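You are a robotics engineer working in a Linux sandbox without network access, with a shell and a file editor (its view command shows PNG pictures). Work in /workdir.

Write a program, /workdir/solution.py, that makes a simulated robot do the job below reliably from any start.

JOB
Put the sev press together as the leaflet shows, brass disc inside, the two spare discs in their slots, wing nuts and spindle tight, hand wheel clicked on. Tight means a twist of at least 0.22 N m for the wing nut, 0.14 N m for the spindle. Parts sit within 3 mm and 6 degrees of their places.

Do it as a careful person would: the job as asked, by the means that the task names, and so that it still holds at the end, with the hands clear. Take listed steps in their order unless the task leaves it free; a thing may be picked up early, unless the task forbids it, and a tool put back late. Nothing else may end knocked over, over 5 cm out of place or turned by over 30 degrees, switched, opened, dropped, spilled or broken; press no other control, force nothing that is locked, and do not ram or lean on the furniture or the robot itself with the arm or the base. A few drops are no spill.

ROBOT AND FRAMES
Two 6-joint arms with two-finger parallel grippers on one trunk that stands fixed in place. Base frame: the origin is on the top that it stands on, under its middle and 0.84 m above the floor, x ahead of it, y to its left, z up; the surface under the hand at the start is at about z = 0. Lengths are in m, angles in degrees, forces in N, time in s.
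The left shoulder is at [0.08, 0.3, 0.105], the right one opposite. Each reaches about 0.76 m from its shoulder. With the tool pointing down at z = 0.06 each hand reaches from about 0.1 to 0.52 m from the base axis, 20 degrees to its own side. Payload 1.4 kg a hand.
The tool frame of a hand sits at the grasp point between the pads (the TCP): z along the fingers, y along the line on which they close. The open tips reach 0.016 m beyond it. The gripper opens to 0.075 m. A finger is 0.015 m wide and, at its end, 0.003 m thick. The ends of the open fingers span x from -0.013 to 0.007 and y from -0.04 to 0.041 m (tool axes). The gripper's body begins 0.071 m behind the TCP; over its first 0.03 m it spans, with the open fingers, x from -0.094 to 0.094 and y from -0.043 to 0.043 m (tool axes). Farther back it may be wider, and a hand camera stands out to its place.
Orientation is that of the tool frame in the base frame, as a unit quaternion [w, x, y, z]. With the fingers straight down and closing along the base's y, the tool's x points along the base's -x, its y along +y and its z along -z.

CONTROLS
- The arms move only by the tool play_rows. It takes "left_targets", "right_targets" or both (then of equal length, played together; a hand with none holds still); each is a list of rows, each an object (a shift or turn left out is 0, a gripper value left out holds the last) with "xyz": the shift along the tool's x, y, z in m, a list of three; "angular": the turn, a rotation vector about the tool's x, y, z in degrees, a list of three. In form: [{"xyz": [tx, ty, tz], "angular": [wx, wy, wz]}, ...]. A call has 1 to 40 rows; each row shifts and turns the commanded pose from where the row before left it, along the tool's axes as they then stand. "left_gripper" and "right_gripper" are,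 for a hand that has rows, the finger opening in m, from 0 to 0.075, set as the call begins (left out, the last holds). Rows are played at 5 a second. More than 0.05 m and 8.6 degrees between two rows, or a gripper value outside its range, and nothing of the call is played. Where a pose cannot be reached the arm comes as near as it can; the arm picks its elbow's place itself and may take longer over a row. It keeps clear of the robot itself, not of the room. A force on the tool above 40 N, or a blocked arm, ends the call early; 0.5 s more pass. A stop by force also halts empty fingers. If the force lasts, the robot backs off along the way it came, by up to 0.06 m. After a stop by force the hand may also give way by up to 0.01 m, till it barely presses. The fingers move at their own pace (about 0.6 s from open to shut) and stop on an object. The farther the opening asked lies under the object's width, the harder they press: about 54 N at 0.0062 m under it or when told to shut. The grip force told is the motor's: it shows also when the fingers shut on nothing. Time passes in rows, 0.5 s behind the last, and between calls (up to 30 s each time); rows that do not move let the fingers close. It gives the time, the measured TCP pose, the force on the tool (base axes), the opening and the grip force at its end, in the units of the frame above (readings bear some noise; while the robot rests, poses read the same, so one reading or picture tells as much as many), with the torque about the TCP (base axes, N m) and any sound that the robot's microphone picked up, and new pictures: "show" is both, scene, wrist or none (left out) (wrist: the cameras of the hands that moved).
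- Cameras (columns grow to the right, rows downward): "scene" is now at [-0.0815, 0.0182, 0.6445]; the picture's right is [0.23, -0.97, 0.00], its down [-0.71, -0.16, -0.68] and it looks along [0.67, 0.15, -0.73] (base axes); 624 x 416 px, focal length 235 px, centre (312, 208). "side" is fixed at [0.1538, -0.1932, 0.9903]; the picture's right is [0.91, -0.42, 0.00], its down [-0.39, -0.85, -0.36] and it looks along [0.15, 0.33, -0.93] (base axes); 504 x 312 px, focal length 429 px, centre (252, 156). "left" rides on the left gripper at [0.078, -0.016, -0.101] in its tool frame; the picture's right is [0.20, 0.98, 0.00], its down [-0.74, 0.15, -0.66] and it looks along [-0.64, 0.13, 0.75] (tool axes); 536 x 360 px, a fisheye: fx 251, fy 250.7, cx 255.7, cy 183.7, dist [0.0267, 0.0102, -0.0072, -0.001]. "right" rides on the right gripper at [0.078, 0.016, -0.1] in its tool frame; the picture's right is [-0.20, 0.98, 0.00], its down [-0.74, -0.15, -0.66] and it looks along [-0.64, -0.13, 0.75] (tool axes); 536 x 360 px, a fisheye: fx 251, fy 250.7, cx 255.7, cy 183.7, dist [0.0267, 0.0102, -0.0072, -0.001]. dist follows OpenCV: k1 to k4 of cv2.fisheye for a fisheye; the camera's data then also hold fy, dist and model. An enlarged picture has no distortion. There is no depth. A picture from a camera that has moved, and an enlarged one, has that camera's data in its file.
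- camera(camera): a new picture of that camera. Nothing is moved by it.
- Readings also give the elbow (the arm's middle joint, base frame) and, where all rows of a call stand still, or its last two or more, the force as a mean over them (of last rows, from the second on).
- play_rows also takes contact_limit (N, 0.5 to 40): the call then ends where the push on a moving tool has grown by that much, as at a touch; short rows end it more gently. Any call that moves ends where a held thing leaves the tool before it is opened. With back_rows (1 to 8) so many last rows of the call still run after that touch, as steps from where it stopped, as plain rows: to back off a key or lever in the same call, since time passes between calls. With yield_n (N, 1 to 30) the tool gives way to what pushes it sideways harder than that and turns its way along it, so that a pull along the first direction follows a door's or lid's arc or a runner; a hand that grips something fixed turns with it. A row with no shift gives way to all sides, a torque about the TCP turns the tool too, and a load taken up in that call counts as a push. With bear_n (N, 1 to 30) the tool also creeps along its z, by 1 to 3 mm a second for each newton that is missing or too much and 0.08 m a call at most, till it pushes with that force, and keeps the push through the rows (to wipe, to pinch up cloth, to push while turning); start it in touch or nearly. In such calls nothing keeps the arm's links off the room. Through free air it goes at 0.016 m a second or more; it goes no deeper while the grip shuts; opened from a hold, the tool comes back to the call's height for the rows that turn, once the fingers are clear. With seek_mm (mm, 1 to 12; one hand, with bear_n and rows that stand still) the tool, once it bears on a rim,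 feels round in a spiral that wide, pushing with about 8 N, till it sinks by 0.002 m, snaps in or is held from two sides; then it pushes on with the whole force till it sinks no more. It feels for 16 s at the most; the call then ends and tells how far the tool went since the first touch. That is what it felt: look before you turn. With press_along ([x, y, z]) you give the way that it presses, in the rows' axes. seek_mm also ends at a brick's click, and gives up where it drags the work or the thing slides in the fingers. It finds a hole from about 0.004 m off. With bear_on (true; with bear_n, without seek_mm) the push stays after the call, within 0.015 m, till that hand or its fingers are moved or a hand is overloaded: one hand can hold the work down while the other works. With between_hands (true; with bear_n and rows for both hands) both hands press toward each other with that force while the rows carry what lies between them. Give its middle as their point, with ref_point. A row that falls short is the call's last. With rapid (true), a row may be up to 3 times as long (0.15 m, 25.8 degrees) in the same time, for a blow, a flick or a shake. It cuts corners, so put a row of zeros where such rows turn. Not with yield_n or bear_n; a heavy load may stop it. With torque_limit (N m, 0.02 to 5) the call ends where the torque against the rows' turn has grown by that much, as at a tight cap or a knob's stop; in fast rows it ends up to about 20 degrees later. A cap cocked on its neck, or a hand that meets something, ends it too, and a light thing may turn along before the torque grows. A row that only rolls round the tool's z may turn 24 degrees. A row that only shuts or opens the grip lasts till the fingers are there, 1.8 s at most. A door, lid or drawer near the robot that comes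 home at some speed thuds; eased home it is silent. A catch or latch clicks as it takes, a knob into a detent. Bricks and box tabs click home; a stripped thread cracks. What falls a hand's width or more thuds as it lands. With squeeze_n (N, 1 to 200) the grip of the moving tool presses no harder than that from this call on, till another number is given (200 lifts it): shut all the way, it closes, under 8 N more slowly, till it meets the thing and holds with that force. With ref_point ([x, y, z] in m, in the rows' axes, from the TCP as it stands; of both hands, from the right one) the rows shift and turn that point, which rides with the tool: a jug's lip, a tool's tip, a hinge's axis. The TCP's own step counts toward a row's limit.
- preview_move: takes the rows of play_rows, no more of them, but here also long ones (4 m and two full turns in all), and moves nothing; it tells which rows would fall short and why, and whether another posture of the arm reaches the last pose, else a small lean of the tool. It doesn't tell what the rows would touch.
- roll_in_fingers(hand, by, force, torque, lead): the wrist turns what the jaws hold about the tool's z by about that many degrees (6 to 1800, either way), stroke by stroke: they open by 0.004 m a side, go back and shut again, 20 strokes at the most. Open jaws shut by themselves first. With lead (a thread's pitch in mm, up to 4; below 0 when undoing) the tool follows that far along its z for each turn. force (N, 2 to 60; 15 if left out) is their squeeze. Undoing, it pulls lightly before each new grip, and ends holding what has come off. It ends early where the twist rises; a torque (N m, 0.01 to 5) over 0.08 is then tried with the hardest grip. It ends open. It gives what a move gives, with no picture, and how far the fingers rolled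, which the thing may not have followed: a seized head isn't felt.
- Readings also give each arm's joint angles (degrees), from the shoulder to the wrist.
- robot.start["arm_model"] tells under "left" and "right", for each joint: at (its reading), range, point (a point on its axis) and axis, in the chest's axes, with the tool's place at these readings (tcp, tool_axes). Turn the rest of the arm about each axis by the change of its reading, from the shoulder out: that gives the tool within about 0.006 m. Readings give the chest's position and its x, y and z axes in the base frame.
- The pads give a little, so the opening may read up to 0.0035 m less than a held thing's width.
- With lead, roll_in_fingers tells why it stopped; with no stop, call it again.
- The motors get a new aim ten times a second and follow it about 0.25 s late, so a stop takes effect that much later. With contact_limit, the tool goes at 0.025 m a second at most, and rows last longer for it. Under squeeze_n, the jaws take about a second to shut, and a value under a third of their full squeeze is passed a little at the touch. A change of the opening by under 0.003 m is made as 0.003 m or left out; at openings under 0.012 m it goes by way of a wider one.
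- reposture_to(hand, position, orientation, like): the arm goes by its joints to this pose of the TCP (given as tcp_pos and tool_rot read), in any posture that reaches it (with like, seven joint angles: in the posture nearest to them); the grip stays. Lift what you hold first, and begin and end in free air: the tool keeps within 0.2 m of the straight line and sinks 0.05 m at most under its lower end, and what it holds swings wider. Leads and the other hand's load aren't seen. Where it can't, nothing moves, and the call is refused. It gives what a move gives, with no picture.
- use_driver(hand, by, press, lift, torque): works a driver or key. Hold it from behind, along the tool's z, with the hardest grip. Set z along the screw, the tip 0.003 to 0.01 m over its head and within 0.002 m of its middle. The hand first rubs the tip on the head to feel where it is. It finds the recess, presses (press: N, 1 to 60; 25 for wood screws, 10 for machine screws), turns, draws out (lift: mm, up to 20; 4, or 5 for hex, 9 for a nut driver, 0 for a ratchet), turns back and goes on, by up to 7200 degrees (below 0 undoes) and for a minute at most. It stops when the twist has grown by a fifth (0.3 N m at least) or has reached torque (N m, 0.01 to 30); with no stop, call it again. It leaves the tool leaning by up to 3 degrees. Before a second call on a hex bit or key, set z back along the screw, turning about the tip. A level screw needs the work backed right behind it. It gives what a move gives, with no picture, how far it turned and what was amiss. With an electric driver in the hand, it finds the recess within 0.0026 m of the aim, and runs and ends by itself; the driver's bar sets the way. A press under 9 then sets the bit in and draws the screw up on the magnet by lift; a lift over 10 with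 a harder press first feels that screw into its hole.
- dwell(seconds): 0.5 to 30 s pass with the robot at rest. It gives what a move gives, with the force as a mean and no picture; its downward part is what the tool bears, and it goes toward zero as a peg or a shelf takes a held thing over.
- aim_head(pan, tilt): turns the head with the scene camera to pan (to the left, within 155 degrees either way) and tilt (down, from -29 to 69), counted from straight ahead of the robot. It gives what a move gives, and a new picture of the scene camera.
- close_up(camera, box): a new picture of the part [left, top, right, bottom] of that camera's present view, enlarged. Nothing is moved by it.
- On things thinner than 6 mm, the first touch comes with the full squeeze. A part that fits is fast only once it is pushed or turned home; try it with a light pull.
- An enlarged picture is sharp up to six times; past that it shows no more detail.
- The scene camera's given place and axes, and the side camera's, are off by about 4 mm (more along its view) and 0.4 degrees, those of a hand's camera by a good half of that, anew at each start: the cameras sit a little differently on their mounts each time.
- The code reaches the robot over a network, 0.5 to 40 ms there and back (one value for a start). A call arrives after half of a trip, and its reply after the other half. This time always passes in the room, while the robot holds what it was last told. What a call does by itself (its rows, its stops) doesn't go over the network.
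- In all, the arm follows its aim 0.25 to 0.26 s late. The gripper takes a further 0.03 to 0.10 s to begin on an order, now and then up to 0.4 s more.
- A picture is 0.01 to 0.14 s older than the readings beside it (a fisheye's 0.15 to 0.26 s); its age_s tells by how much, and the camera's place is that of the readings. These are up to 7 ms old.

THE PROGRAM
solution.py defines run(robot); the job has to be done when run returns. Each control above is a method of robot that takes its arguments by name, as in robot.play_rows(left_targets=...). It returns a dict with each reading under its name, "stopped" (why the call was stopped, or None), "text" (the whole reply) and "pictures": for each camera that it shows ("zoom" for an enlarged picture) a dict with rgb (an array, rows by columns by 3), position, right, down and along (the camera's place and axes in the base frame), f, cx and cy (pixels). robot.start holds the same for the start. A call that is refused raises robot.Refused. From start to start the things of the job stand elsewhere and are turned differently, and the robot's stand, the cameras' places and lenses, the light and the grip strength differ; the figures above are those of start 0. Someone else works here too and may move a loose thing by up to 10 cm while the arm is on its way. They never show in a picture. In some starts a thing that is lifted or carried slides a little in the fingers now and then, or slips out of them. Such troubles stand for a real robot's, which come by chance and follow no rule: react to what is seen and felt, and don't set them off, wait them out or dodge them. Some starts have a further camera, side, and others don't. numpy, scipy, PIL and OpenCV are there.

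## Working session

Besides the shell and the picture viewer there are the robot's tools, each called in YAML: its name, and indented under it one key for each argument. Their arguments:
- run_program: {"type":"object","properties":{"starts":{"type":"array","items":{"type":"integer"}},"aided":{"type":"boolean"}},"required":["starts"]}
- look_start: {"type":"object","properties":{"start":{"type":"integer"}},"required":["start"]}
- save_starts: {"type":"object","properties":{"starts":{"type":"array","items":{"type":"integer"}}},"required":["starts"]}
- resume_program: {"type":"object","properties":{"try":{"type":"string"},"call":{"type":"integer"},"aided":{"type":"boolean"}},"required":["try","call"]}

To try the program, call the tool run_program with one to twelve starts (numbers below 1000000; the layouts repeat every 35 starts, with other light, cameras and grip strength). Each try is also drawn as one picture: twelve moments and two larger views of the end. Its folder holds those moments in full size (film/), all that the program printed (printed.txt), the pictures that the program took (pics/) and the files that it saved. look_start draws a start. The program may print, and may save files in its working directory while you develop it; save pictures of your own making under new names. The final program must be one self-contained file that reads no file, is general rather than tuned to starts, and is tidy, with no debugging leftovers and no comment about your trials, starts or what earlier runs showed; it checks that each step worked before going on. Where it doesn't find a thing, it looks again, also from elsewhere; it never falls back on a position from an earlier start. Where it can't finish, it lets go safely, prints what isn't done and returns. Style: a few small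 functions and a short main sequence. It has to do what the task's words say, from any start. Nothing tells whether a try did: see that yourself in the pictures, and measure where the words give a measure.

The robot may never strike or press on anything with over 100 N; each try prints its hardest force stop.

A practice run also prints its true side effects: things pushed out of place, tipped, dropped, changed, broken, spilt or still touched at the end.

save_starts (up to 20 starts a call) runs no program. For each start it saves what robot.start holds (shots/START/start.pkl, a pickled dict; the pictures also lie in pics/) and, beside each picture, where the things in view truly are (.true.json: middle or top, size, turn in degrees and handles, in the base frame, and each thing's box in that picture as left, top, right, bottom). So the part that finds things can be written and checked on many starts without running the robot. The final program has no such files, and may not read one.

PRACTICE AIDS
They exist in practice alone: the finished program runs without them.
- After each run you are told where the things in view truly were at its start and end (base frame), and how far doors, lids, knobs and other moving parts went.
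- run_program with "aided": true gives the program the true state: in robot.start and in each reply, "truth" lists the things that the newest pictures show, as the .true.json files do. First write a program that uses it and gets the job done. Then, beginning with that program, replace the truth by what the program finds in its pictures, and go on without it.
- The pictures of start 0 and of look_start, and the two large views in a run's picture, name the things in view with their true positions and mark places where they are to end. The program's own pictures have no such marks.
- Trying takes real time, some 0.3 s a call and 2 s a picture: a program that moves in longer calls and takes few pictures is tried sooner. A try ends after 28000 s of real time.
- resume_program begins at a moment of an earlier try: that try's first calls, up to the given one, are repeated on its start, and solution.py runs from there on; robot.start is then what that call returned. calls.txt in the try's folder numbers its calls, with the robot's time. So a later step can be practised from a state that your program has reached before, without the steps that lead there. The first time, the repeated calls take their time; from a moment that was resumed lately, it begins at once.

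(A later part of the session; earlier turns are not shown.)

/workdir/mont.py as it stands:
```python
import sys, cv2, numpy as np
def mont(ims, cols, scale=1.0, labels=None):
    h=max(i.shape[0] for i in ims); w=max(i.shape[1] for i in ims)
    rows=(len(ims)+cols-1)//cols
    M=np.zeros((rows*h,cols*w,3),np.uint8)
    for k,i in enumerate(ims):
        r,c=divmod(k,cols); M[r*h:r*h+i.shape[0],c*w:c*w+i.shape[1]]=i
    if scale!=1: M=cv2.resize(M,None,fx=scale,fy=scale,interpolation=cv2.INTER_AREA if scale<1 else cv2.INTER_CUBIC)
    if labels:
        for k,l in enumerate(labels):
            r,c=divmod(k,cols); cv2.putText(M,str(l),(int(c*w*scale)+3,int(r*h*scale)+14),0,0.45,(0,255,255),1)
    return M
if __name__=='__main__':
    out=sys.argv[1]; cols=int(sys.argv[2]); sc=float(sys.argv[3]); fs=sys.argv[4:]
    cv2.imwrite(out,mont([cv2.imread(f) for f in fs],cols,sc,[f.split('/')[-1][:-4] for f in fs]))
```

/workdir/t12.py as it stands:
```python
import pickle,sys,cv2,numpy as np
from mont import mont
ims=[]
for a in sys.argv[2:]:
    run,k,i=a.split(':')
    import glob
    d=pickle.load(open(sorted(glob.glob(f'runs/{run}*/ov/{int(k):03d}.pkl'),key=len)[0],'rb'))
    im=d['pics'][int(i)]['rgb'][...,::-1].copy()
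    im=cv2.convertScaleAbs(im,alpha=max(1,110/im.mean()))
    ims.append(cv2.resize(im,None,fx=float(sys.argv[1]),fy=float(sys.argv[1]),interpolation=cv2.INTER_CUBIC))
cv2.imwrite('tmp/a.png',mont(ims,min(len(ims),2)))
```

run_program:
  starts: [7,17,18,19,20,21,22,23,24,25,26,27]

```text
start 7: the program ran to its end; ended at 389 s after 461 calls; force stops 0; side effects: none; picture: runs/029_start7/film.png
truly, at the start (base frame, m): press base middle [0.36, 0.12, 0.092], turned -85.0 degrees; catch bowl middle [0.222, 0.403, 0.021], turned -85.0 degrees; black spacer middle [0.306, 0.416, 0.033], turned -85.0 degrees; black spacer middle [0.311, 0.361, 0.033], turned -85.0 degrees; disc cradle middle [0.461, 0.365, 0.026], turned -85.0 degrees; brass sev disc middle [0.377, 0.428, 0.018], turned -85.0 degrees; steel star disc middle [0.398, 0.259, 0.033], turned -175.0 degrees; copper ribbon disc middle [0.394, 0.299, 0.033], turned -175.0 degrees; red sealing ring middle [0.384, 0.358, 0.018], turned -85.0 degrees; brass barrel middle [0.231, 0.304, 0.043], turned -85.0 degrees; piston middle [0.231, 0.227, 0.035], turned -85.0 degrees; top bridge middle [0.482, 0.136, 0.025], turned -85.0 degrees; wing nut middle [0.244, 0.084, 0.018], turned 5.0 degrees; wing nut middle [0.249, 0.034, 0.018], turned 5.0 degrees; spindle middle [0.317, 0.302, 0.039], turned -85.0 degrees; black hand wheel middle [0.238, 0.151, 0.02], turned -85.0 degrees
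truly, at the end (base frame, m): press base middle [0.361, 0.12, 0.092], turned -85.0 degrees; catch bowl middle [0.37, 0.121, 0.035], turned 133.0 degrees; black spacer middle [0.363, 0.182, 0.047], turned -127.0 degrees; black spacer middle [0.374, 0.059, 0.047], turned -105.0 degrees; disc cradle middle [0.369, 0.12, 0.081], turned -84.0 degrees; brass sev disc middle [0.368, 0.12, 0.079], turned 107.0 degrees; steel star disc middle [0.317, 0.146, 0.047], turned 95.0 degrees; copper ribbon disc middle [0.323, 0.084, 0.047], turned 95.0 degrees; red sealing ring middle [0.368, 0.121, 0.083], turned 7.0 degrees; brass barrel middle [0.368, 0.12, 0.119], turned -134.0 degrees; piston middle [0.368, 0.121, 0.108], turned -125.0 degrees; top bridge middle [0.369, 0.12, 0.164], turned -84.0 degrees; wing nut middle [0.244, 0.084, 0.018], turned 5.0 degrees; wing nut middle [0.249, 0.034, 0.018], turned 5.0 degrees; spindle middle [0.317, 0.302, 0.039], turned -85.0 degrees; black hand wheel middle [0.238, 0.151, 0.02], turned -85.0 degrees
piston: it has slipped from the fingers

start 17: the program ran to its end; ended at 459 s after 517 calls; force stops 0; side effects: none; picture: runs/029_start17/film.png
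truly, at the start (base frame, m): press base middle [0.36, 0.132, 0.092], turned -87.0 degrees; catch bowl middle [0.231, 0.42, 0.021], turned -87.0 degrees; black spacer middle [0.316, 0.43, 0.033], turned -87.0 degrees; black spacer middle [0.319, 0.375, 0.033], turned -87.0 degrees; disc cradle middle [0.47, 0.373, 0.026], turned -87.0 degrees; brass sev disc middle [0.388, 0.439, 0.018], turned -87.0 degrees; steel star disc middle [0.402, 0.269, 0.033], turned -177.0 degrees; copper ribbon disc middle [0.4, 0.309, 0.033], turned -177.0 degrees; red sealing ring middle [0.392, 0.369, 0.018], turned -87.0 degrees; brass barrel middle [0.237, 0.32, 0.043], turned -87.0 degrees; piston middle [0.235, 0.243, 0.035], turned -87.0 degrees; top bridge middle [0.483, 0.144, 0.025], turned -87.0 degrees; wing nut middle [0.243, 0.1, 0.018], turned 3.0 degrees; wing nut middle [0.245, 0.05, 0.018], turned 3.0 degrees; spindle middle [0.323, 0.315, 0.039], turned -87.0 degrees; black hand wheel middle [0.239, 0.167, 0.02], turned -87.0 degrees
truly, at the end (base frame, m): press base middle [0.36, 0.132, 0.092], turned -87.0 degrees; catch bowl middle [0.369, 0.134, 0.035], turned 133.0 degrees; black spacer middle [0.365, 0.194, 0.047], turned 174.0 degrees; black spacer middle [0.372, 0.07, 0.047], turned -116.0 degrees; disc cradle middle [0.369, 0.132, 0.081], turned -87.0 degrees; brass sev disc middle [0.369, 0.133, 0.079], turned 103.0 degrees; steel star disc middle [0.318, 0.16, 0.048], turned 93.0 degrees; copper ribbon disc middle [0.322, 0.095, 0.047], turned 93.0 degrees; red sealing ring middle [0.369, 0.132, 0.083], turned -171.0 degrees; brass barrel middle [0.369, 0.133, 0.119], turned -147.0 degrees; piston middle [0.369, 0.132, 0.108], turned -125.0 degrees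; top bridge middle [0.369, 0.132, 0.164], turned -87.0 degrees; wing nut middle [0.243, 0.1, 0.018], turned 3.0 degrees; wing nut middle [0.246, 0.05, 0.018], turned 3.0 degrees; spindle middle [0.323, 0.315, 0.039], turned -87.0 degrees; black hand wheel middle [0.239, 0.167, 0.02], turned -87.0 degrees
cradle: the fingers have missed the cradle
cradle: the fingers have missed the cradle

start 18: the program ran to its end; ended at 380 s after 433 calls; force stops 0; side effects: none; picture: runs/029_start18/film.png
truly, at the start (base frame, m): press base middle [0.344, 0.135, 0.092], turned -88.0 degrees; catch bowl middle [0.224, 0.427, 0.021], turned -88.0 degrees; black spacer middle [0.309, 0.435, 0.033], turned -88.0 degrees; black spacer middle [0.31, 0.38, 0.033], turned -88.0 degrees; disc cradle middle [0.46, 0.374, 0.026], turned -88.0 degrees; brass sev disc middle [0.38, 0.442, 0.018], turned -88.0 degrees; steel star disc middle [0.39, 0.272, 0.033], turned -178.0 degrees; copper ribbon disc middle [0.389, 0.312, 0.033], turned -178.0 degrees; red sealing ring middle [0.382, 0.372, 0.018], turned -88.0 degrees; brass barrel middle [0.227, 0.327, 0.043], turned -88.0 degrees; piston middle [0.222, 0.25, 0.035], turned -88.0 degrees; top bridge middle [0.467, 0.144, 0.025], turned -88.0 degrees; wing nut middle [0.226, 0.107, 0.018], turned 2.0 degrees; wing nut middle [0.227, 0.057, 0.018], turned 2.0 degrees; spindle middle [0.312, 0.32, 0.039], turned -88.0 degrees; black hand wheel middle [0.224, 0.174, 0.02], turned -88.0 degrees
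truly, at the end (base frame, m): press base middle [0.344, 0.135, 0.092], turned -88.0 degrees; catch bowl middle [0.353, 0.137, 0.035], turned 131.0 degrees; black spacer middle [0.351, 0.197, 0.047], turned -141.0 degrees; black spacer middle [0.354, 0.074, 0.047], turned -119.0 degrees; disc cradle middle [0.352, 0.136, 0.081], turned -88.0 degrees; brass sev disc middle [0.353, 0.137, 0.079], turned 100.0 degrees; steel star disc middle [0.302, 0.164, 0.048], turned 91.0 degrees; copper ribbon disc middle [0.304, 0.101, 0.047], turned 92.0 degrees; red sealing ring middle [0.352, 0.137, 0.083], turned -175.0 degrees; brass barrel middle [0.352, 0.136, 0.119], turned -99.0 degrees; piston middle [0.352, 0.137, 0.108], turned -139.0 degrees; top bridge middle [0.353, 0.136, 0.164], turned -88.0 degrees; wing nut middle [0.226, 0.107, 0.018], turned 2.0 degrees; wing nut middle [0.227, 0.057, 0.018], turned 2.0 degrees; spindle middle [0.312, 0.32, 0.039], turned -88.0 degrees; black hand wheel middle [0.224, 0.174, 0.02], turned -88.0 degrees

start 19: the program ran to its end; ended at 402 s after 453 calls; force stops 0; side effects: none; picture: runs/029_start19/film.png
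truly, at the start (base frame, m): press base middle [0.341, 0.06, 0.092], turned -89.0 degrees; catch bowl middle [0.224, 0.353, 0.021], turned -89.0 degrees; black spacer middle [0.309, 0.36, 0.033], turned -89.0 degrees; black spacer middle [0.31, 0.305, 0.033], turned -89.0 degrees; disc cradle middle [0.46, 0.297, 0.026], turned -89.0 degrees; brass sev disc middle [0.381, 0.366, 0.018], turned -89.0 degrees; steel star disc middle [0.389, 0.196, 0.033], turned -179.0 degrees; copper ribbon disc middle [0.388, 0.236, 0.033], turned -179.0 degrees; red sealing ring middle [0.382, 0.296, 0.018], turned -89.0 degrees; brass barrel middle [0.226, 0.253, 0.043], turned -89.0 degrees; piston middle [0.22, 0.176, 0.035], turned -89.0 degrees; top bridge middle [0.464, 0.067, 0.025], turned -89.0 degrees; wing nut middle [0.223, 0.033, 0.018], turned 1.0 degrees; wing nut middle [0.223, -0.017, 0.018], turned 1.0 degrees; spindle middle [0.311, 0.245, 0.039], turned -89.0 degrees; black hand wheel middle [0.221, 0.1, 0.02], turned -89.0 degrees
truly, at the end (base frame, m): press base middle [0.341, 0.06, 0.092], turned -89.0 degrees; catch bowl middle [0.351, 0.061, 0.035], turned 130.0 degrees; black spacer middle [0.349, 0.122, 0.047], turned -119.0 degrees; black spacer middle [0.351, -0.002, 0.047], turned -120.0 degrees; disc cradle middle [0.349, 0.06, 0.081], turned -89.0 degrees; brass sev disc middle [0.35, 0.06, 0.079], turned 101.0 degrees; steel star disc middle [0.3, 0.089, 0.048], turned 91.0 degrees; copper ribbon disc middle [0.301, 0.025, 0.048], turned 90.0 degrees; red sealing ring middle [0.349, 0.061, 0.083], turned 0.0 degrees; brass barrel middle [0.35, 0.06, 0.119], turned -129.0 degrees; piston middle [0.35, 0.06, 0.108], turned -159.0 degrees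; top bridge middle [0.349, 0.06, 0.164], turned -89.0 degrees; wing nut middle [0.223, 0.033, 0.018], turned 1.0 degrees; wing nut middle [0.223, -0.017, 0.018], turned 1.0 degrees; spindle middle [0.311, 0.245, 0.039], turned -89.0 degrees; black hand wheel middle [0.221, 0.1, 0.02], turned -89.0 degrees

start 20: the program ran to its end; ended at 374 s after 431 calls; force stops 0; side effects: none; picture: runs/029_start20/film.png
truly, at the start (base frame, m): press base middle [0.369, 0.171, 0.092], turned -88.0 degrees; catch bowl middle [0.248, 0.463, 0.021], turned -88.0 degrees; black spacer middle [0.333, 0.47, 0.033], turned -88.0 degrees; black spacer middle [0.335, 0.415, 0.033], turned -88.0 degrees; disc cradle middle [0.485, 0.409, 0.026], turned -88.0 degrees; brass sev disc middle [0.405, 0.477, 0.018], turned -88.0 degrees; steel star disc middle [0.415, 0.307, 0.033], turned -178.0 degrees; copper ribbon disc middle [0.414, 0.347, 0.033], turned -178.0 degrees; red sealing ring middle [0.407, 0.407, 0.018], turned -88.0 degrees; brass barrel middle [0.251, 0.363, 0.043], turned -88.0 degrees; piston middle [0.247, 0.285, 0.035], turned -88.0 degrees; top bridge middle [0.492, 0.18, 0.025], turned -88.0 degrees; wing nut middle [0.251, 0.142, 0.018], turned 2.0 degrees; wing nut middle [0.252, 0.093, 0.018], turned 2.0 degrees; spindle middle [0.337, 0.355, 0.039], turned -88.0 degrees; black hand wheel middle [0.249, 0.209, 0.02], turned -88.0 degrees
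truly, at the end (base frame, m): press base middle [0.369, 0.171, 0.092], turned -88.0 degrees; catch bowl middle [0.378, 0.171, 0.035], turned 129.0 degrees; black spacer middle [0.376, 0.233, 0.047], turned -137.0 degrees; black spacer middle [0.379, 0.109, 0.047], turned -113.0 degrees; disc cradle middle [0.378, 0.171, 0.081], turned -89.0 degrees; brass sev disc middle [0.378, 0.172, 0.079], turned 101.0 degrees; steel star disc middle [0.328, 0.201, 0.048], turned 92.0 degrees; copper ribbon disc middle [0.329, 0.137, 0.048], turned 92.0 degrees; red sealing ring middle [0.378, 0.172, 0.083], turned 2.0 degrees; brass barrel middle [0.377, 0.171, 0.119], turned -129.0 degrees; top bridge middle [0.378, 0.171, 0.164], turned -88.0 degrees; wing nut middle [0.251, 0.142, 0.018], turned 2.0 degrees; wing nut middle [0.252, 0.092, 0.018], turned 2.0 degrees; spindle middle [0.337, 0.355, 0.039], turned -88.0 degrees; black hand wheel middle [0.249, 0.209, 0.02], turned -88.0 degrees; steel cashew bowl middle [0.27, -0.355, 0.02], turned -90.0 degrees

start 21: the program ran to its end; ended at 383 s after 438 calls; force stops 0; side effects: none; picture: runs/029_start21/film.png
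truly, at the start (base frame, m): press base middle [0.356, 0.11, 0.092], turned -92.0 degrees; catch bowl middle [0.257, 0.409, 0.021], turned -92.0 degrees; black spacer middle [0.342, 0.41, 0.033], turned -92.0 degrees; black spacer middle [0.34, 0.356, 0.033], turned -92.0 degrees; disc cradle middle [0.489, 0.339, 0.026], turned -92.0 degrees; brass sev disc middle [0.414, 0.412, 0.018], turned -92.0 degrees; steel star disc middle [0.412, 0.242, 0.033], turned 177.0 degrees; copper ribbon disc middle [0.414, 0.282, 0.033], turned 177.0 degrees; red sealing ring middle [0.411, 0.342, 0.018], turned -92.0 degrees; brass barrel middle [0.253, 0.309, 0.043], turned -92.0 degrees; piston middle [0.242, 0.233, 0.035], turned -92.0 degrees; top bridge middle [0.479, 0.109, 0.025], turned -92.0 degrees; wing nut middle [0.236, 0.09, 0.018], turned -2.0 degrees; wing nut middle [0.234, 0.04, 0.018], turned -2.0 degrees; spindle middle [0.337, 0.296, 0.039], turned -92.0 degrees; black hand wheel middle [0.239, 0.157, 0.02], turned -92.0 degrees
truly, at the end (base frame, m): press base middle [0.356, 0.11, 0.092], turned -92.0 degrees; catch bowl middle [0.364, 0.109, 0.035], turned 128.0 degrees; black spacer middle [0.367, 0.171, 0.047], turned -132.0 degrees; black spacer middle [0.362, 0.047, 0.047], turned -123.0 degrees; disc cradle middle [0.364, 0.109, 0.081], turned -92.0 degrees; steel star disc middle [0.317, 0.143, 0.048], turned 87.0 degrees; copper ribbon disc middle [0.314, 0.078, 0.048], turned 87.0 degrees; red sealing ring middle [0.364, 0.11, 0.083], turned 178.0 degrees; brass barrel middle [0.364, 0.11, 0.119], turned -143.0 degrees; piston middle [0.365, 0.111, 0.108], turned -132.0 degrees; top bridge middle [0.365, 0.109, 0.164], turned -92.0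 degrees; wing nut middle [0.236, 0.09, 0.018], turned -2.0 degrees; wing nut middle [0.234, 0.04, 0.018], turned -2.0 degrees; spindle middle [0.337, 0.296, 0.039], turned -92.0 degrees; black hand wheel middle [0.239, 0.157, 0.02], turned -92.0 degrees; steel raisin bowl middle [0.26, -0.295, 0.02], turned -90.0 degrees

start 22: the program ran to its end; ended at 162 s after 310 calls; force stops 0; side effects: none; picture: runs/029_start22/film.png
truly, at the start (base frame, m): press base middle [0.366, 0.158, 0.092], turned -88.0 degrees; catch bowl middle [0.244, 0.449, 0.021], turned -88.0 degrees; black spacer middle [0.329, 0.457, 0.033], turned -88.0 degrees; black spacer middle [0.331, 0.402, 0.033], turned -88.0 degrees; disc cradle middle [0.481, 0.397, 0.026], turned -88.0 degrees; brass sev disc middle [0.401, 0.465, 0.018], turned -88.0 degrees; steel star disc middle [0.412, 0.295, 0.033], turned -178.0 degrees; copper ribbon disc middle [0.41, 0.335, 0.033], turned -178.0 degrees; red sealing ring middle [0.403, 0.395, 0.018], turned -88.0 degrees; brass barrel middle [0.248, 0.35, 0.043], turned -88.0 degrees; piston middle [0.243, 0.272, 0.035], turned -88.0 degrees; top bridge middle [0.489, 0.168, 0.025], turned -88.0 degrees; wing nut middle [0.248, 0.129, 0.018], turned 2.0 degrees; wing nut middle [0.25, 0.079, 0.018], turned 2.0 degrees; spindle middle [0.333, 0.342, 0.039], turned -88.0 degrees; black hand wheel middle [0.246, 0.196, 0.02], turned -88.0 degrees
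truly, at the end (base frame, m): press base middle [0.366, 0.158, 0.092], turned -88.0 degrees; catch bowl middle [0.376, 0.159, 0.035], turned 130.0 degrees; black spacer middle [0.329, 0.457, 0.033], turned -88.0 degrees; black spacer middle [0.299, 0.386, 0.018], turned -68.0 degrees; disc cradle middle [0.481, 0.397, 0.026], turned -88.0 degrees; brass sev disc middle [0.401, 0.465, 0.018], turned -88.0 degrees; steel star disc middle [0.325, 0.189, 0.048], turned 92.0 degrees; copper ribbon disc middle [0.327, 0.123, 0.047], turned 92.0 degrees; red sealing ring middle [0.403, 0.395, 0.018], turned -88.0 degrees; brass barrel middle [0.248, 0.35, 0.043], turned -88.0 degrees; piston middle [0.243, 0.272, 0.035], turned -88.0 degrees; top bridge middle [0.489, 0.168, 0.025], turned -88.0 degrees; wing nut middle [0.248, 0.129, 0.018], turned 2.0 degrees; wing nut middle [0.25, 0.079, 0.018], turned 2.0 degrees; spindle middle [0.333, 0.342, 0.039], turned -88.0 degrees; black hand wheel middle [0.246, 0.196, 0.02], turned -88.0 degrees
first spacer: it has slipped from the fingers
first spacer: not in sight: first spacer
first spacer: not in sight: first spacer
first spacer: not in sight: first spacer
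FAILED first spacer not in sight: first spacer

start 23: the program ran to its end; ended at 403 s after 468 calls; force stops 0; side effects: none; picture: runs/029_start23/film.png
truly, at the start (base frame, m): press base middle [0.342, 0.168, 0.092], turned -92.0 degrees; catch bowl middle [0.242, 0.467, 0.021], turned -92.0 degrees; black spacer middle [0.327, 0.469, 0.033], turned -92.0 degrees; black spacer middle [0.325, 0.414, 0.033], turned -92.0 degrees; disc cradle middle [0.474, 0.398, 0.026], turned -92.0 degrees; brass sev disc middle [0.399, 0.471, 0.018], turned -92.0 degrees; steel star disc middle [0.397, 0.301, 0.033], turned 178.0 degrees; copper ribbon disc middle [0.399, 0.341, 0.033], turned 178.0 degrees; red sealing ring middle [0.396, 0.401, 0.018], turned -92.0 degrees; brass barrel middle [0.238, 0.367, 0.043], turned -92.0 degrees; piston middle [0.228, 0.291, 0.035], turned -92.0 degrees; top bridge middle [0.466, 0.169, 0.025], turned -92.0 degrees; wing nut middle [0.223, 0.148, 0.018], turned -2.0 degrees; wing nut middle [0.221, 0.098, 0.018], turned -2.0 degrees; spindle middle [0.322, 0.354, 0.039], turned -92.0 degrees; black hand wheel middle [0.225, 0.215, 0.02], turned -92.0 degrees
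truly, at the end (base frame, m): press base middle [0.343, 0.168, 0.092], turned -92.0 degrees; catch bowl middle [0.352, 0.167, 0.035], turned 125.0 degrees; black spacer middle [0.354, 0.23, 0.047], turned 168.0 degrees; black spacer middle [0.348, 0.106, 0.047], turned -123.0 degrees; disc cradle middle [0.351, 0.168, 0.081], turned -92.0 degrees; brass sev disc middle [0.352, 0.167, 0.079], turned 98.0 degrees; steel star disc middle [0.303, 0.2, 0.048], turned 88.0 degrees; copper ribbon disc middle [0.3, 0.137, 0.048], turned 87.0 degrees; red sealing ring middle [0.351, 0.168, 0.083], turned 175.0 degrees; brass barrel middle [0.352, 0.167, 0.119], turned -132.0 degrees; piston middle [0.352, 0.168, 0.108], turned -151.0 degrees; top bridge middle [0.351, 0.169, 0.164], turned -92.0 degrees; wing nut middle [0.223, 0.148, 0.018], turned -2.0 degrees; wing nut middle [0.221, 0.098, 0.018], turned -2.0 degrees; spindle middle [0.323, 0.354, 0.039], turned -92.0 degrees; black hand wheel middle [0.225, 0.215, 0.02], turned -92.0 degrees

start 24: the program ran to its end; ended at 249 s after 282 calls; force stops 0; side effects: none; picture: runs/029_start24/film.png
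truly, at the start (base frame, m): press base middle [0.358, 0.17, 0.092], turned -91.0 degrees; catch bowl middle [0.25, 0.467, 0.021], turned -91.0 degrees; black spacer middle [0.335, 0.471, 0.033], turned -91.0 degrees; black spacer middle [0.334, 0.416, 0.033], turned -91.0 degrees; disc cradle middle [0.484, 0.403, 0.026], turned -91.0 degrees; brass sev disc middle [0.407, 0.475, 0.018], turned -91.0 degrees; steel star disc middle [0.41, 0.305, 0.033], turned 179.0 degrees; copper ribbon disc middle [0.41, 0.345, 0.033], turned 179.0 degrees; red sealing ring middle [0.406, 0.405, 0.018], turned -91.0 degrees; brass barrel middle [0.249, 0.367, 0.043], turned -91.0 degrees; piston middle [0.24, 0.29, 0.035], turned -91.0 degrees; top bridge middle [0.481, 0.173, 0.025], turned -91.0 degrees; wing nut middle [0.238, 0.147, 0.018], turned -1.0 degrees; wing nut middle [0.237, 0.097, 0.018], turned -1.0 degrees; spindle middle [0.334, 0.356, 0.039], turned -91.0 degrees; black hand wheel middle [0.239, 0.214, 0.02], turned -91.0 degrees
truly, at the end (base frame, m): press base middle [0.358, 0.17, 0.092], turned -91.0 degrees; catch bowl middle [0.367, 0.171, 0.035], turned 129.0 degrees; black spacer middle [0.366, 0.232, 0.047], turned -176.0 degrees; black spacer middle [0.365, 0.109, 0.047], turned -115.0 degrees; disc cradle middle [0.366, 0.17, 0.081], turned -91.0 degrees; brass sev disc middle [0.317, 0.29, 0.01], turned 166.0 degrees; steel star disc middle [0.318, 0.202, 0.048], turned 89.0 degrees; copper ribbon disc middle [0.317, 0.138, 0.048], turned 89.0 degrees; red sealing ring middle [0.406, 0.405, 0.018], turned -91.0 degrees; brass barrel middle [0.249, 0.367, 0.043], turned -91.0 degrees; piston middle [0.24, 0.29, 0.035], turned -91.0 degrees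; top bridge middle [0.481, 0.173, 0.025], turned -91.0 degrees; wing nut middle [0.238, 0.147, 0.018], turned -1.0 degrees; wing nut middle [0.237, 0.097, 0.018], turned -1.0 degrees; spindle middle [0.334, 0.356, 0.039], turned -91.0 degrees; black hand wheel middle [0.239, 0.214, 0.02], turned -91.0 degrees
brass disc: it has slipped from the fingers
brass disc: no room to take the brass disc
brass disc: no room to take the brass disc
brass disc: no room to take the brass disc
FAILED brass disc no room to take the brass disc

start 25: the program ran to its end; ended at 422 s after 479 calls; force stops 0; side effects: none; picture: runs/029_start25/film.png
truly, at the start (base frame, m): press base middle [0.355, 0.127, 0.092], turned -93.0 degrees; catch bowl middle [0.26, 0.427, 0.021], turned -93.0 degrees; black spacer middle [0.345, 0.428, 0.033], turned -93.0 degrees; black spacer middle [0.342, 0.373, 0.033], turned -93.0 degrees; disc cradle middle [0.491, 0.354, 0.026], turned -93.0 degrees; brass sev disc middle [0.417, 0.428, 0.018], turned -93.0 degrees; steel star disc middle [0.413, 0.258, 0.033], turned 177.0 degrees; copper ribbon disc middle [0.415, 0.298, 0.033], turned 177.0 degrees; red sealing ring middle [0.413, 0.359, 0.018], turned -93.0 degrees; brass barrel middle [0.254, 0.328, 0.043], turned -93.0 degrees; piston middle [0.243, 0.251, 0.035], turned -93.0 degrees; top bridge middle [0.478, 0.125, 0.025], turned -93.0 degrees; wing nut middle [0.235, 0.108, 0.018], turned -3.0 degrees; wing nut middle [0.232, 0.058, 0.018], turned -3.0 degrees; spindle middle [0.339, 0.313, 0.039], turned -93.0 degrees; black hand wheel middle [0.239, 0.175, 0.02], turned -93.0 degrees
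truly, at the end (base frame, m): press base middle [0.355, 0.126, 0.092], turned -93.0 degrees; catch bowl middle [0.365, 0.127, 0.035], turned 125.0 degrees; black spacer middle [0.367, 0.188, 0.047], turned 168.0 degrees; black spacer middle [0.36, 0.064, 0.047], turned -124.0 degrees; disc cradle middle [0.363, 0.126, 0.081], turned -94.0 degrees; brass sev disc middle [0.363, 0.126, 0.079], turned 97.0 degrees; steel star disc middle [0.317, 0.159, 0.048], turned 87.0 degrees; copper ribbon disc middle [0.313, 0.096, 0.048], turned 87.0 degrees; red sealing ring middle [0.364, 0.126, 0.083], turned 176.0 degrees; brass barrel middle [0.364, 0.126, 0.119], turned -113.0 degrees; piston middle [0.363, 0.126, 0.108], turned -143.0 degrees; top bridge middle [0.364, 0.125, 0.164], turned -93.0 degrees; wing nut middle [0.235, 0.108, 0.018], turned -3.0 degrees; wing nut middle [0.232, 0.058, 0.018], turned -3.0 degrees; spindle middle [0.339, 0.313, 0.039], turned -93.0 degrees; black hand wheel middle [0.239, 0.175, 0.02], turned -93.0 degrees
cradle: the fingers have missed the cradle
cradle: the fingers have missed the cradle

start 26: the program ran to its end; ended at 431 s after 456 calls; force stops 0; side effects: none; picture: runs/029_start26/film.png
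truly, at the start (base frame, m): press base middle [0.368, 0.078, 0.092], turned -85.0 degrees; catch bowl middle [0.232, 0.363, 0.021], turned -85.0 degrees; black spacer middle [0.316, 0.375, 0.033], turned -85.0 degrees; black spacer middle [0.32, 0.32, 0.033], turned -85.0 degrees; disc cradle middle [0.471, 0.322, 0.026], turned -85.0 degrees; brass sev disc middle [0.387, 0.386, 0.018], turned -85.0 degrees; steel star disc middle [0.406, 0.217, 0.033], turned -175.0 degrees; copper ribbon disc middle [0.403, 0.257, 0.033], turned -175.0 degrees; red sealing ring middle [0.393, 0.316, 0.018], turned -85.0 degrees; brass barrel middle [0.24, 0.263, 0.043], turned -85.0 degrees; piston middle [0.239, 0.186, 0.035], turned -85.0 degrees; top bridge middle [0.49, 0.093, 0.025], turned -85.0 degrees; wing nut middle [0.251, 0.043, 0.018], turned 5.0 degrees; wing nut middle [0.255, -0.007, 0.018], turned 5.0 degrees; spindle middle [0.325, 0.26, 0.039], turned -85.0 degrees; black hand wheel middle [0.246, 0.11, 0.02], turned -85.0 degrees
truly, at the end (base frame, m): press base middle [0.368, 0.078, 0.092], turned -85.0 degrees; catch bowl middle [0.377, 0.078, 0.035], turned 132.0 degrees; black spacer middle [0.371, 0.14, 0.047], turned -126.0 degrees; black spacer middle [0.381, 0.017, 0.047], turned -105.0 degrees; disc cradle middle [0.377, 0.079, 0.081], turned -85.0 degrees; brass sev disc middle [0.377, 0.079, 0.079], turned 105.0 degrees; steel star disc middle [0.325, 0.105, 0.047], turned 95.0 degrees; copper ribbon disc middle [0.33, 0.041, 0.048], turned 95.0 degrees; red sealing ring middle [0.392, 0.316, 0.018], turned -78.0 degrees; brass barrel middle [0.24, 0.263, 0.043], turned -85.0 degrees; piston middle [0.239, 0.186, 0.035], turned -85.0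 degrees; top bridge middle [0.49, 0.093, 0.025], turned -85.0 degrees; wing nut middle [0.251, 0.043, 0.018], turned 5.0 degrees; wing nut middle [0.255, -0.007, 0.018], turned 5.0 degrees; spindle middle [0.325, 0.26, 0.039], turned -85.0 degrees; black hand wheel middle [0.246, 0.11, 0.02], turned -85.0 degrees
cradle: the fingers have missed the cradle
cradle: the fingers have missed the cradle
STOP 328 out of reach
ring: out of reach
STOP 369 out of reach
ring: out of reach
STOP 404 out of reach
ring: out of reach
STOP 439 out of reach
ring: out of reach
FAILED ring out of reach

start 27: the program ran to its end; ended at 431 s after 447 calls; force stops 0; side effects: none; picture: runs/029_start27/film.png
truly, at the start (base frame, m): press base middle [0.366, 0.081, 0.092], turned -90.0 degrees; catch bowl middle [0.253, 0.376, 0.021], turned -90.0 degrees; black spacer middle [0.338, 0.381, 0.033], turned -90.0 degrees; black spacer middle [0.338, 0.326, 0.033], turned -90.0 degrees; disc cradle middle [0.488, 0.317, 0.026], turned -90.0 degrees; brass sev disc middle [0.41, 0.387, 0.018], turned -90.0 degrees; steel star disc middle [0.416, 0.217, 0.033], turned -180.0 degrees; copper ribbon disc middle [0.416, 0.257, 0.033], turned -180.0 degrees; red sealing ring middle [0.41, 0.317, 0.018], turned -90.0 degrees; brass barrel middle [0.254, 0.276, 0.043], turned -90.0 degrees; piston middle [0.247, 0.199, 0.035], turned -90.0 degrees; top bridge middle [0.489, 0.087, 0.025], turned -90.0 degrees; wing nut middle [0.247, 0.056, 0.018], turned 0.0 degrees; wing nut middle [0.248, 0.006, 0.018], turned 0.0 degrees; spindle middle [0.339, 0.266, 0.039], turned -90.0 degrees; black hand wheel middle [0.247, 0.123, 0.02], turned -90.0 degrees
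truly, at the end (base frame, m): press base middle [0.366, 0.081, 0.092], turned -90.0 degrees; catch bowl middle [0.376, 0.081, 0.035], turned 128.0 degrees; black spacer middle [0.375, 0.143, 0.047], turned -129.0 degrees; black spacer middle [0.375, 0.019, 0.047], turned -120.0 degrees; disc cradle middle [0.374, 0.081, 0.081], turned -90.0 degrees; brass sev disc middle [0.375, 0.08, 0.079], turned 100.0 degrees; steel star disc middle [0.326, 0.112, 0.048], turned 90.0 degrees; copper ribbon disc middle [0.326, 0.047, 0.047], turned 90.0 degrees; red sealing ring middle [0.41, 0.318, 0.018], turned -81.0 degrees; brass barrel middle [0.254, 0.276, 0.043], turned -90.0 degrees; piston middle [0.247, 0.199, 0.035], turned -90.0 degrees; top bridge middle [0.489, 0.087, 0.025], turned -90.0 degrees; wing nut middle [0.248, 0.056, 0.018], turned 0.0 degrees; wing nut middle [0.248, 0.006, 0.018], turned 0.0 degrees; spindle middle [0.339, 0.266, 0.039], turned -90.0 degrees; black hand wheel middle [0.247, 0.123, 0.02], turned -90.0 degrees
STOP 316 out of reach
ring: out of reach
STOP 349 out of reach
ring: out of reach
STOP 388 out of reach
ring: out of reach
STOP 425 out of reach
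ring: out of reach
FAILED ring out of reach
```

```bash
cd /workdir
for s in 7 22 24; do echo == $s; grep -B5 -A6 RAISED runs/029_start$s/trace.txt | cut -c1-200 | head -14; done; for s in 17 25 26; do echo == $s; sed -n '/===== cradle/,/bring/p' runs/029_start$s/trace.txt | grep -B1 -A0 "pick n0" | cut -c1-150; done; for s in 26 27; do grep -B3 -A3 "out of reach" runs/029_start$s/trace.txt | head -7 | cut -c1-190; done; grep -h "pick n0" runs/02[89]*/trace.txt | grep -E "\[9[0-9]\.. 21" | sed -E 's/.*tool \[([^]]*)\].* (w[0-9.]+\/[0-9]+).*/\1 \2/' | awk '{printf "%s:%s ",$3,$7}'
```

```text
== 7
#369 t318 approach n1 tool [-130.8 119.7 68.9 13.7 153.5 -3.2] miss [-0.3 0.7 0.6] w30.2/0 F[1.0 -0.6 0.7] Tz0.02   
#370 t318 approach n1 tool [-129.6 118.4 65.9 13.7 153.4 -3.2] miss [1.0 -0.4 0.1] w30.2/0 F[0.6 -0.1 0.8] Tz0.0   
#371 t319 approach n1 tool [-131.0 119.0 64.0 13.9 153.6 -3.2] miss [-0.6 0.1 -0.6] w30.2/0 F[0.2 -0.9 -0.3] Tz0.02   
#372 t321 pick n0 tool [-130.7 118.8 64.1 13.4 153.4 -2.9] miss  w13.0/32 F[0.1 -0.8 0.3] Tz-0.01   
   look 71 pick piston fit 0.78 base 0.68 at [-126.1 118.2 7.8 0.3 -0.2 29.7] inhand [-0.2 0.2 0.2 -0.3 0.1 0.3]
#375 t323 pick n4 tool [-131.6 118.5 106.5 13.6 153.5 -3.1] miss [-0.6 -0.3 -2.4] w0.0/0 F[-0.2 -0.4 -0.4] Tz-0.04 RAISED stopped in row 4 (left hand): the held thing left the tool; the commanded pose
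#376 t324 travel n3 tool [-100.6 140.3 178.5 29.8 167.7 -1.9] miss [-1.2 0.3 -1.4] w20.2/0 F[-0.3 0.5 -1.1] Tz0.02   
   look 72 view_from piston fit 0.68 base 0.55 at [-127.9 119.9 7.9 -0.0 -0.1 29.9] 
   look 73 find_again piston fit 0.72 base 0.50 at [-128.5 119.4 7.9 -0.0 -0.0 28.0] 
   look 74 find_again piston fit 0.10 base 0.56 at [-177.0 21.0 -0.2 -0.0 -0.1 30.0] 
   look 75 find_again piston fit 0.12 base 0.52 at [-121.8 60.6 7.9 -0.0 -0.1 30.1] 
   look 76 find_again piston fit 0.05 base 0.51 at [-154.7 116.8 7.9 -0.0 -0.1 30.1] 
== 22
#142 t118 approach n1 tool [-41.2 245.2 56.2 -0.6 142.1 -0.3] miss [-0.1 0.2 -1.5] w35.2/0 F[-0.9 -0.7 0.4] Tz-0.02   
#143 t118 approach n1 tool [-40.8 245.0 57.2 -0.4 142.1 -0.3] miss [0.3 0.0 -0.1] w35.2/0 F[0.2 0.2 -1.0] Tz-0.04   
#144 t120 pick n0 tool [-40.5 245.5 57.5 -0.6 142.1 -0.3] miss  w19.1/26 F[-0.5 -0.5 0.7] Tz0.01   
   look 29 pick first spacer fit 0.85 base 0.74 at [-35.7 245.0 8.4 -0.5 0.2 30.1] inhand [-0.4 -0.1 -1.1 0.4 -0.1 0.1]
#147 t122 pick n4 first spacer [-36.3 244.7 53.0 -0.5 0.3 30.2] miss [-0.5 -0.3 -0.4] w19.1/26 F[0.5 -0.9 -0.7] Tz0.01   
#148 t124 travel n15 tool [-47.9 202.2 150.1 1.7 142.4 -1.0] miss [-48.6 260.6 -85.2] w0.0/42 F[2.1 -0.2 0.2] Tz0.01 RAISED stopped in row 4 (left hand): the held thing left the tool; the commanded po
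#149 t126 travel n5 tool [-100.8 139.3 179.4 29.9 167.4 -2.6] miss [-0.8 -0.5 -0.6] w20.0/0 F[-1.3 0.6 -0.6] Tz0.0   
   look 30 view_from first spacer fit 0.10 base 0.64 at [-42.8 202.5 8.0 0.0 -0.0 28.2] 
   look 31 find_again first spacer fit 0.11 base 0.61 at [74.3 120.7 8.0 0.0 -0.0 28.1] 
   look 32 find_again first spacer fit 0.08 base 0.65 at [-143.9 182.7 8.0 0.0 -0.0 28.1] 
   look 33 find_again first spacer fit 0.19 base 0.66 at [26.2 161.2 8.0 0.0 -0.0 28.1] 
   look 34 find_again first spacer fit 0.34 base 0.65 at [20.4 69.6 8.0 0.0 -0.0 28.2] 
== 24
#262 t233 approach n1 tool [36.6 298.2 27.1 -95.1 113.7 32.2] miss [-0.1 -0.7 -1.2] w66.7/0 F[-2.4 0.0 0.4] Tz0.01   
#263 t234 approach n1 tool [36.0 299.2 27.0 -95.3 113.6 32.2] miss [-0.7 0.2 -0.0] w66.7/0 F[1.0 1.0 -0.1] Tz0.04   
#264 t236 pick n0 tool [36.2 299.3 26.8 -95.2 113.4 32.2] miss  w49.9/19 F[0.0 -1.0 0.3] Tz-0.02   
   look 51 pick brass disc fit 0.94 base 0.00 at [37.7 303.6 15.5 -0.1 1.4 170.1] inhand [-0.5 -0.1 -0.3 0.2 1.4 -0.0]
#267 t238 pick n4 brass disc [35.7 302.3 56.2 1.0 1.3 169.9] miss [-1.5 -1.5 -4.3] w49.9/19 F[0.3 0.0 -0.6] Tz0.03   
#268 t243 travel n24 tool [-61.2 82.3 195.2 44.9 143.3 -5.4] miss [-61.2 79.9 68.9] w26.6/0 F[-1.0 0.8 -0.5] Tz0.01 RAISED stopped in row 17 (left hand): the held thing left the tool; the commanded po
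#269 t245 travel n4 tool [-100.1 138.9 179.5 29.9 167.5 -2.9] miss [-0.4 -1.1 -0.3] w19.7/0 F[-0.9 0.6 -0.7] Tz-0.04   
   look 52 view_from brass disc fit 0.11 base 0.57 at [-57.3 80.7 7.8 -0.0 -0.1 56.4] 
   look 53 find_again brass disc fit 0.88 base 0.54 at [-50.7 118.3 7.9 -0.0 -0.1 56.6] 
   look 54 find_again brass disc fit 0.55 base 0.57 at [-98.4 206.1 7.8 -0.0 -0.1 56.2] 
   look 55 find_again brass disc fit 0.28 base 0.55 at [79.8 -58.2 7.9 -0.0 -0.1 56.6] 
   look 56 find_again brass disc fit 0.58 base 0.58 at [66.1 25.4 7.9 -0.0 -0.1 56.7] 
== 17
#226 t200 approach n1 tool [92.3 218.0 37.1 57.7 138.8 -15.8] miss [-0.6 0.4 -1.2] w20.2/0 F[0.5 0.0 1.3] Tz0.02   
#227 t202 pick n0 tool [94.0 217.6 38.9 57.8 138.3 -15.6] miss  w7.9/42 F[-0.4 0.7 0.8] Tz0.01   
#228 t203 pick n0 tool [94.0 217.3 38.9 57.8 138.3 -15.6] miss  w19.8/0 F[-1.1 0.1 0.5] Tz0.03   
--
#241 t214 approach n1 tool [93.7 215.3 38.2 54.6 139.9 -15.7] miss [0.2 0.6 0.1] w19.8/0 F[-0.5 0.2 -0.6] Tz0.02   
#242 t216 pick n0 tool [95.8 215.7 39.1 55.4 139.1 -15.2] miss  w7.9/41 F[-0.6 0.9 1.3] Tz0.03   
#243 t217 pick n0 tool [94.6 215.5 38.1 55.1 139.9 -15.1] miss  w19.8/0 F[0.2 0.7 0.2] Tz0.0   
--
#258 t230 approach n1 tool [94.1 212.5 38.7 53.5 140.7 -15.4] miss [-0.3 -0.5 0.2] w19.8/0 F[0.6 0.7 -0.3] Tz-0.02   
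#259 t232 pick n0 tool [95.1 212.7 38.7 53.4 140.5 -15.2] miss  w4.0/52 F[-1.4 0.0 -0.6] Tz-0.03   
== 25
#219 t197 approach n1 tool [93.2 218.2 38.6 58.1 139.1 -15.7] miss [0.3 0.6 -0.2] w19.2/0 F[-1.0 -0.6 -0.4] Tz0.01   
#220 t199 pick n0 tool [95.9 218.4 39.5 58.2 138.3 -15.2] miss  w7.7/44 F[-0.9 -0.4 1.6] Tz0.03   
#221 t200 pick n0 tool [95.5 218.2 38.8 58.1 138.4 -15.4] miss  w19.9/0 F[-0.1 1.3 -0.5] Tz-0.03   
--
#234 t211 approach n1 tool [94.1 216.9 38.1 55.9 140.0 -15.6] miss [-0.3 0.1 -0.5] w19.9/0 F[-0.8 -0.3 1.4] Tz-0.01   
#235 t213 pick n0 tool [96.5 217.0 39.1 55.8 139.5 -14.9] miss  w7.7/46 F[-0.5 0.0 1.1] Tz0.01   
#236 t214 pick n0 tool [95.3 216.7 38.2 55.8 139.6 -15.5] miss  w19.9/0 F[-0.1 -0.4 -0.3] Tz-0.02   
--
#252 t228 approach n1 tool [95.0 215.0 36.7 53.8 140.5 -15.5] miss [-0.6 -0.3 -1.0] w19.9/0 F[-0.1 -0.1 -0.6] Tz0.02   
#253 t230 pick n0 tool [95.3 214.7 40.6 53.6 140.2 -15.4] miss  w3.8/58 F[0.0 0.2 -0.5] Tz-0.01   
== 26
#206 t177 approach n1 tool [92.5 217.1 38.0 57.7 138.8 -16.1] miss [-0.4 -0.5 0.2] w19.8/0 F[-0.2 0.0 0.7] Tz0.01   
#207 t179 pick n0 tool [94.4 217.3 38.6 58.1 138.2 -15.8] miss  w7.9/41 F[-0.6 -0.6 1.9] Tz0.04   
#208 t180 pick n0 tool [94.1 217.2 37.7 58.0 138.5 -16.0] miss  w19.8/0 F[-0.9 0.4 -0.8] Tz-0.02   
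--
#223 t193 approach n1 tool [93.2 214.8 37.3 56.0 139.5 -15.7] miss [-0.2 -0.1 -0.4] w19.8/0 F[-0.4 0.0 0.3] Tz0.02   
#224 t194 pick n0 tool [94.7 214.8 39.0 55.8 139.3 -15.7] miss  w7.9/45 F[-0.5 -1.0 1.7] Tz0.01   
#225 t195 pick n0 tool [94.1 215.0 37.7 55.9 139.7 -15.7] miss  w19.8/0 F[0.2 0.7 0.1] Tz0.01   
--
#241 t209 approach n1 tool [94.2 210.6 36.8 52.9 140.6 -15.4] miss [0.0 -0.5 -0.9] w19.8/0 F[-0.3 -0.5 -1.1] Tz-0.03   
#242 t211 pick n0 tool [93.0 210.5 39.8 52.8 140.6 -15.3] miss  w4.0/58 F[-1.5 0.8 1.4] Tz-0.07   
#324 t285 pick n0 tool [14.8 235.0 27.8 -122.3 121.7 10.1] miss  w4.3/18 F[-1.0 -0.2 -0.4] Tz-0.02   
   look 63 pick ring fit 0.91 base 0.00 at [37.5 236.4 15.8 -0.9 0.0 92.7] inhand [-0.4 0.8 -1.2 -0.2 -0.0 -2.6]
#327 t286 pick n4 ring [37.5 235.7 58.2 -0.3 0.1 92.6] miss [0.5 -0.6 -2.5] w4.3/18 F[0.0 0.1 -0.2] Tz-0.03   
#328 t291 travel n19 ring [-10.5 1.2 119.0 13.6 -2.4 -2.8] miss [-10.2 0.7 3.6] w4.3/18 F[-1.0 1.1 0.2] Tz-0.03 out of reach  
#329 t297 travel n23 ring [37.1 234.9 59.5 0.0 -0.4 89.9] miss [0.1 0.2 -1.4] w4.3/18 F[-1.7 0.5 -0.8] Tz-0.03   
   look 64 put_back ring fit 0.84 base 0.00 at [36.7 234.4 59.3 -0.7 0.2 89.4] inhand [-0.4 0.8 -1.1 -0.1 0.0 -2.6]
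#332 t298 approach n1 ring [38.5 233.7 50.7 -0.6 0.2 89.9] miss [1.5 -0.7 0.7] w4.3/18 F[2.3 0.0 0.5] Tz-0.05   
#312 t284 pick n0 tool [14.1 233.2 27.1 -122.4 121.5 10.2] miss  w4.6/18 F[0.3 0.4 1.8] Tz0.02   
   look 58 pick ring fit 0.92 base 0.00 at [37.1 235.9 15.8 -0.7 0.1 91.4] inhand [-1.3 0.8 -1.6 -0.1 0.2 -1.1]
#315 t286 pick n4 ring [34.1 234.5 58.5 0.0 0.6 91.5] miss [-2.7 -1.2 -2.0] w4.6/18 F[-0.4 -0.1 -1.3] Tz-0.02   
#316 t290 travel n18 ring [-2.9 -0.2 118.3 14.7 -1.2 -0.7] miss [-2.9 -0.1 3.1] w4.6/19 F[-3.1 1.4 -2.2] Tz-0.01 out of reach  
#317 t296 travel n21 ring [36.0 234.5 59.1 0.1 -0.3 90.1] miss [-1.0 -0.0 -1.9] w4.6/18 F[0.4 0.0 0.1] Tz-0.01   
   look 59 put_back ring fit 0.80 base 0.00 at [35.3 234.4 58.9 -0.5 0.0 89.8] inhand [-1.3 0.8 -1.6 0.0 0.3 -1.1]
#320 t297 approach n1 ring [37.5 234.0 51.6 -0.6 0.0 89.9] miss [0.7 -0.5 1.7] w4.6/18 F[-0.3 -0.3 0.7] Tz-0.03   
38.9:w4.0/51 39.1:w4.1/54 38.8:w3.9/58 39.0:w4.0/54 39.7:w4.0/55 39.4:w3.9/54 39.1:w4.0/54 38.6:w4.0/56 38.9:w7.9/42 38.9:w19.8/0 39.1:w7.9/41 38.1:w19.8/0 38.7:w4.0/52 39.0:w3.9/56 38.6:w4.0/52 40.5:w3.8/49 39.9:w4.0/59 38.8:w4.1/48 39.2:w4.1/51 39.5:w7.7/44 38.8:w19.9/0 39.1:w7.7/46 38.2:w19.9/0 40.6:w3.8/58 38.6:w7.9/41 37.7:w19.8/0 39.0:w7.9/45 37.7:w19.8/0 39.8:w4.0/58 39.3:w3.8/60 39.8:w4.0/48 
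```

```bash
cd /workdir && A=$(grep -A3 RAISED runs/029_start22/trace.txt | grep view_from | head -1 | awk '{print $2}'); B=$(grep -A3 RAISED runs/029_start24/trace.txt | grep view_from | head -1| awk '{print $2}'); C=$(grep -A3 RAISED runs/029_start7/trace.txt | grep view_from | head -1| awk '{print $2}'); D=$(sed -n '/===== cradle/,$p' runs/029_start17/trace.txt | grep "pick cradle" | sed -n 2p | awk '{print $2}'); echo $A $B $C $D; python3 t12.py 1.3 029_start22:$A:0 029_start24:$B:0 029_start7:$C:0 029_start17:$D:1
```

```text
30 52 72 44
```

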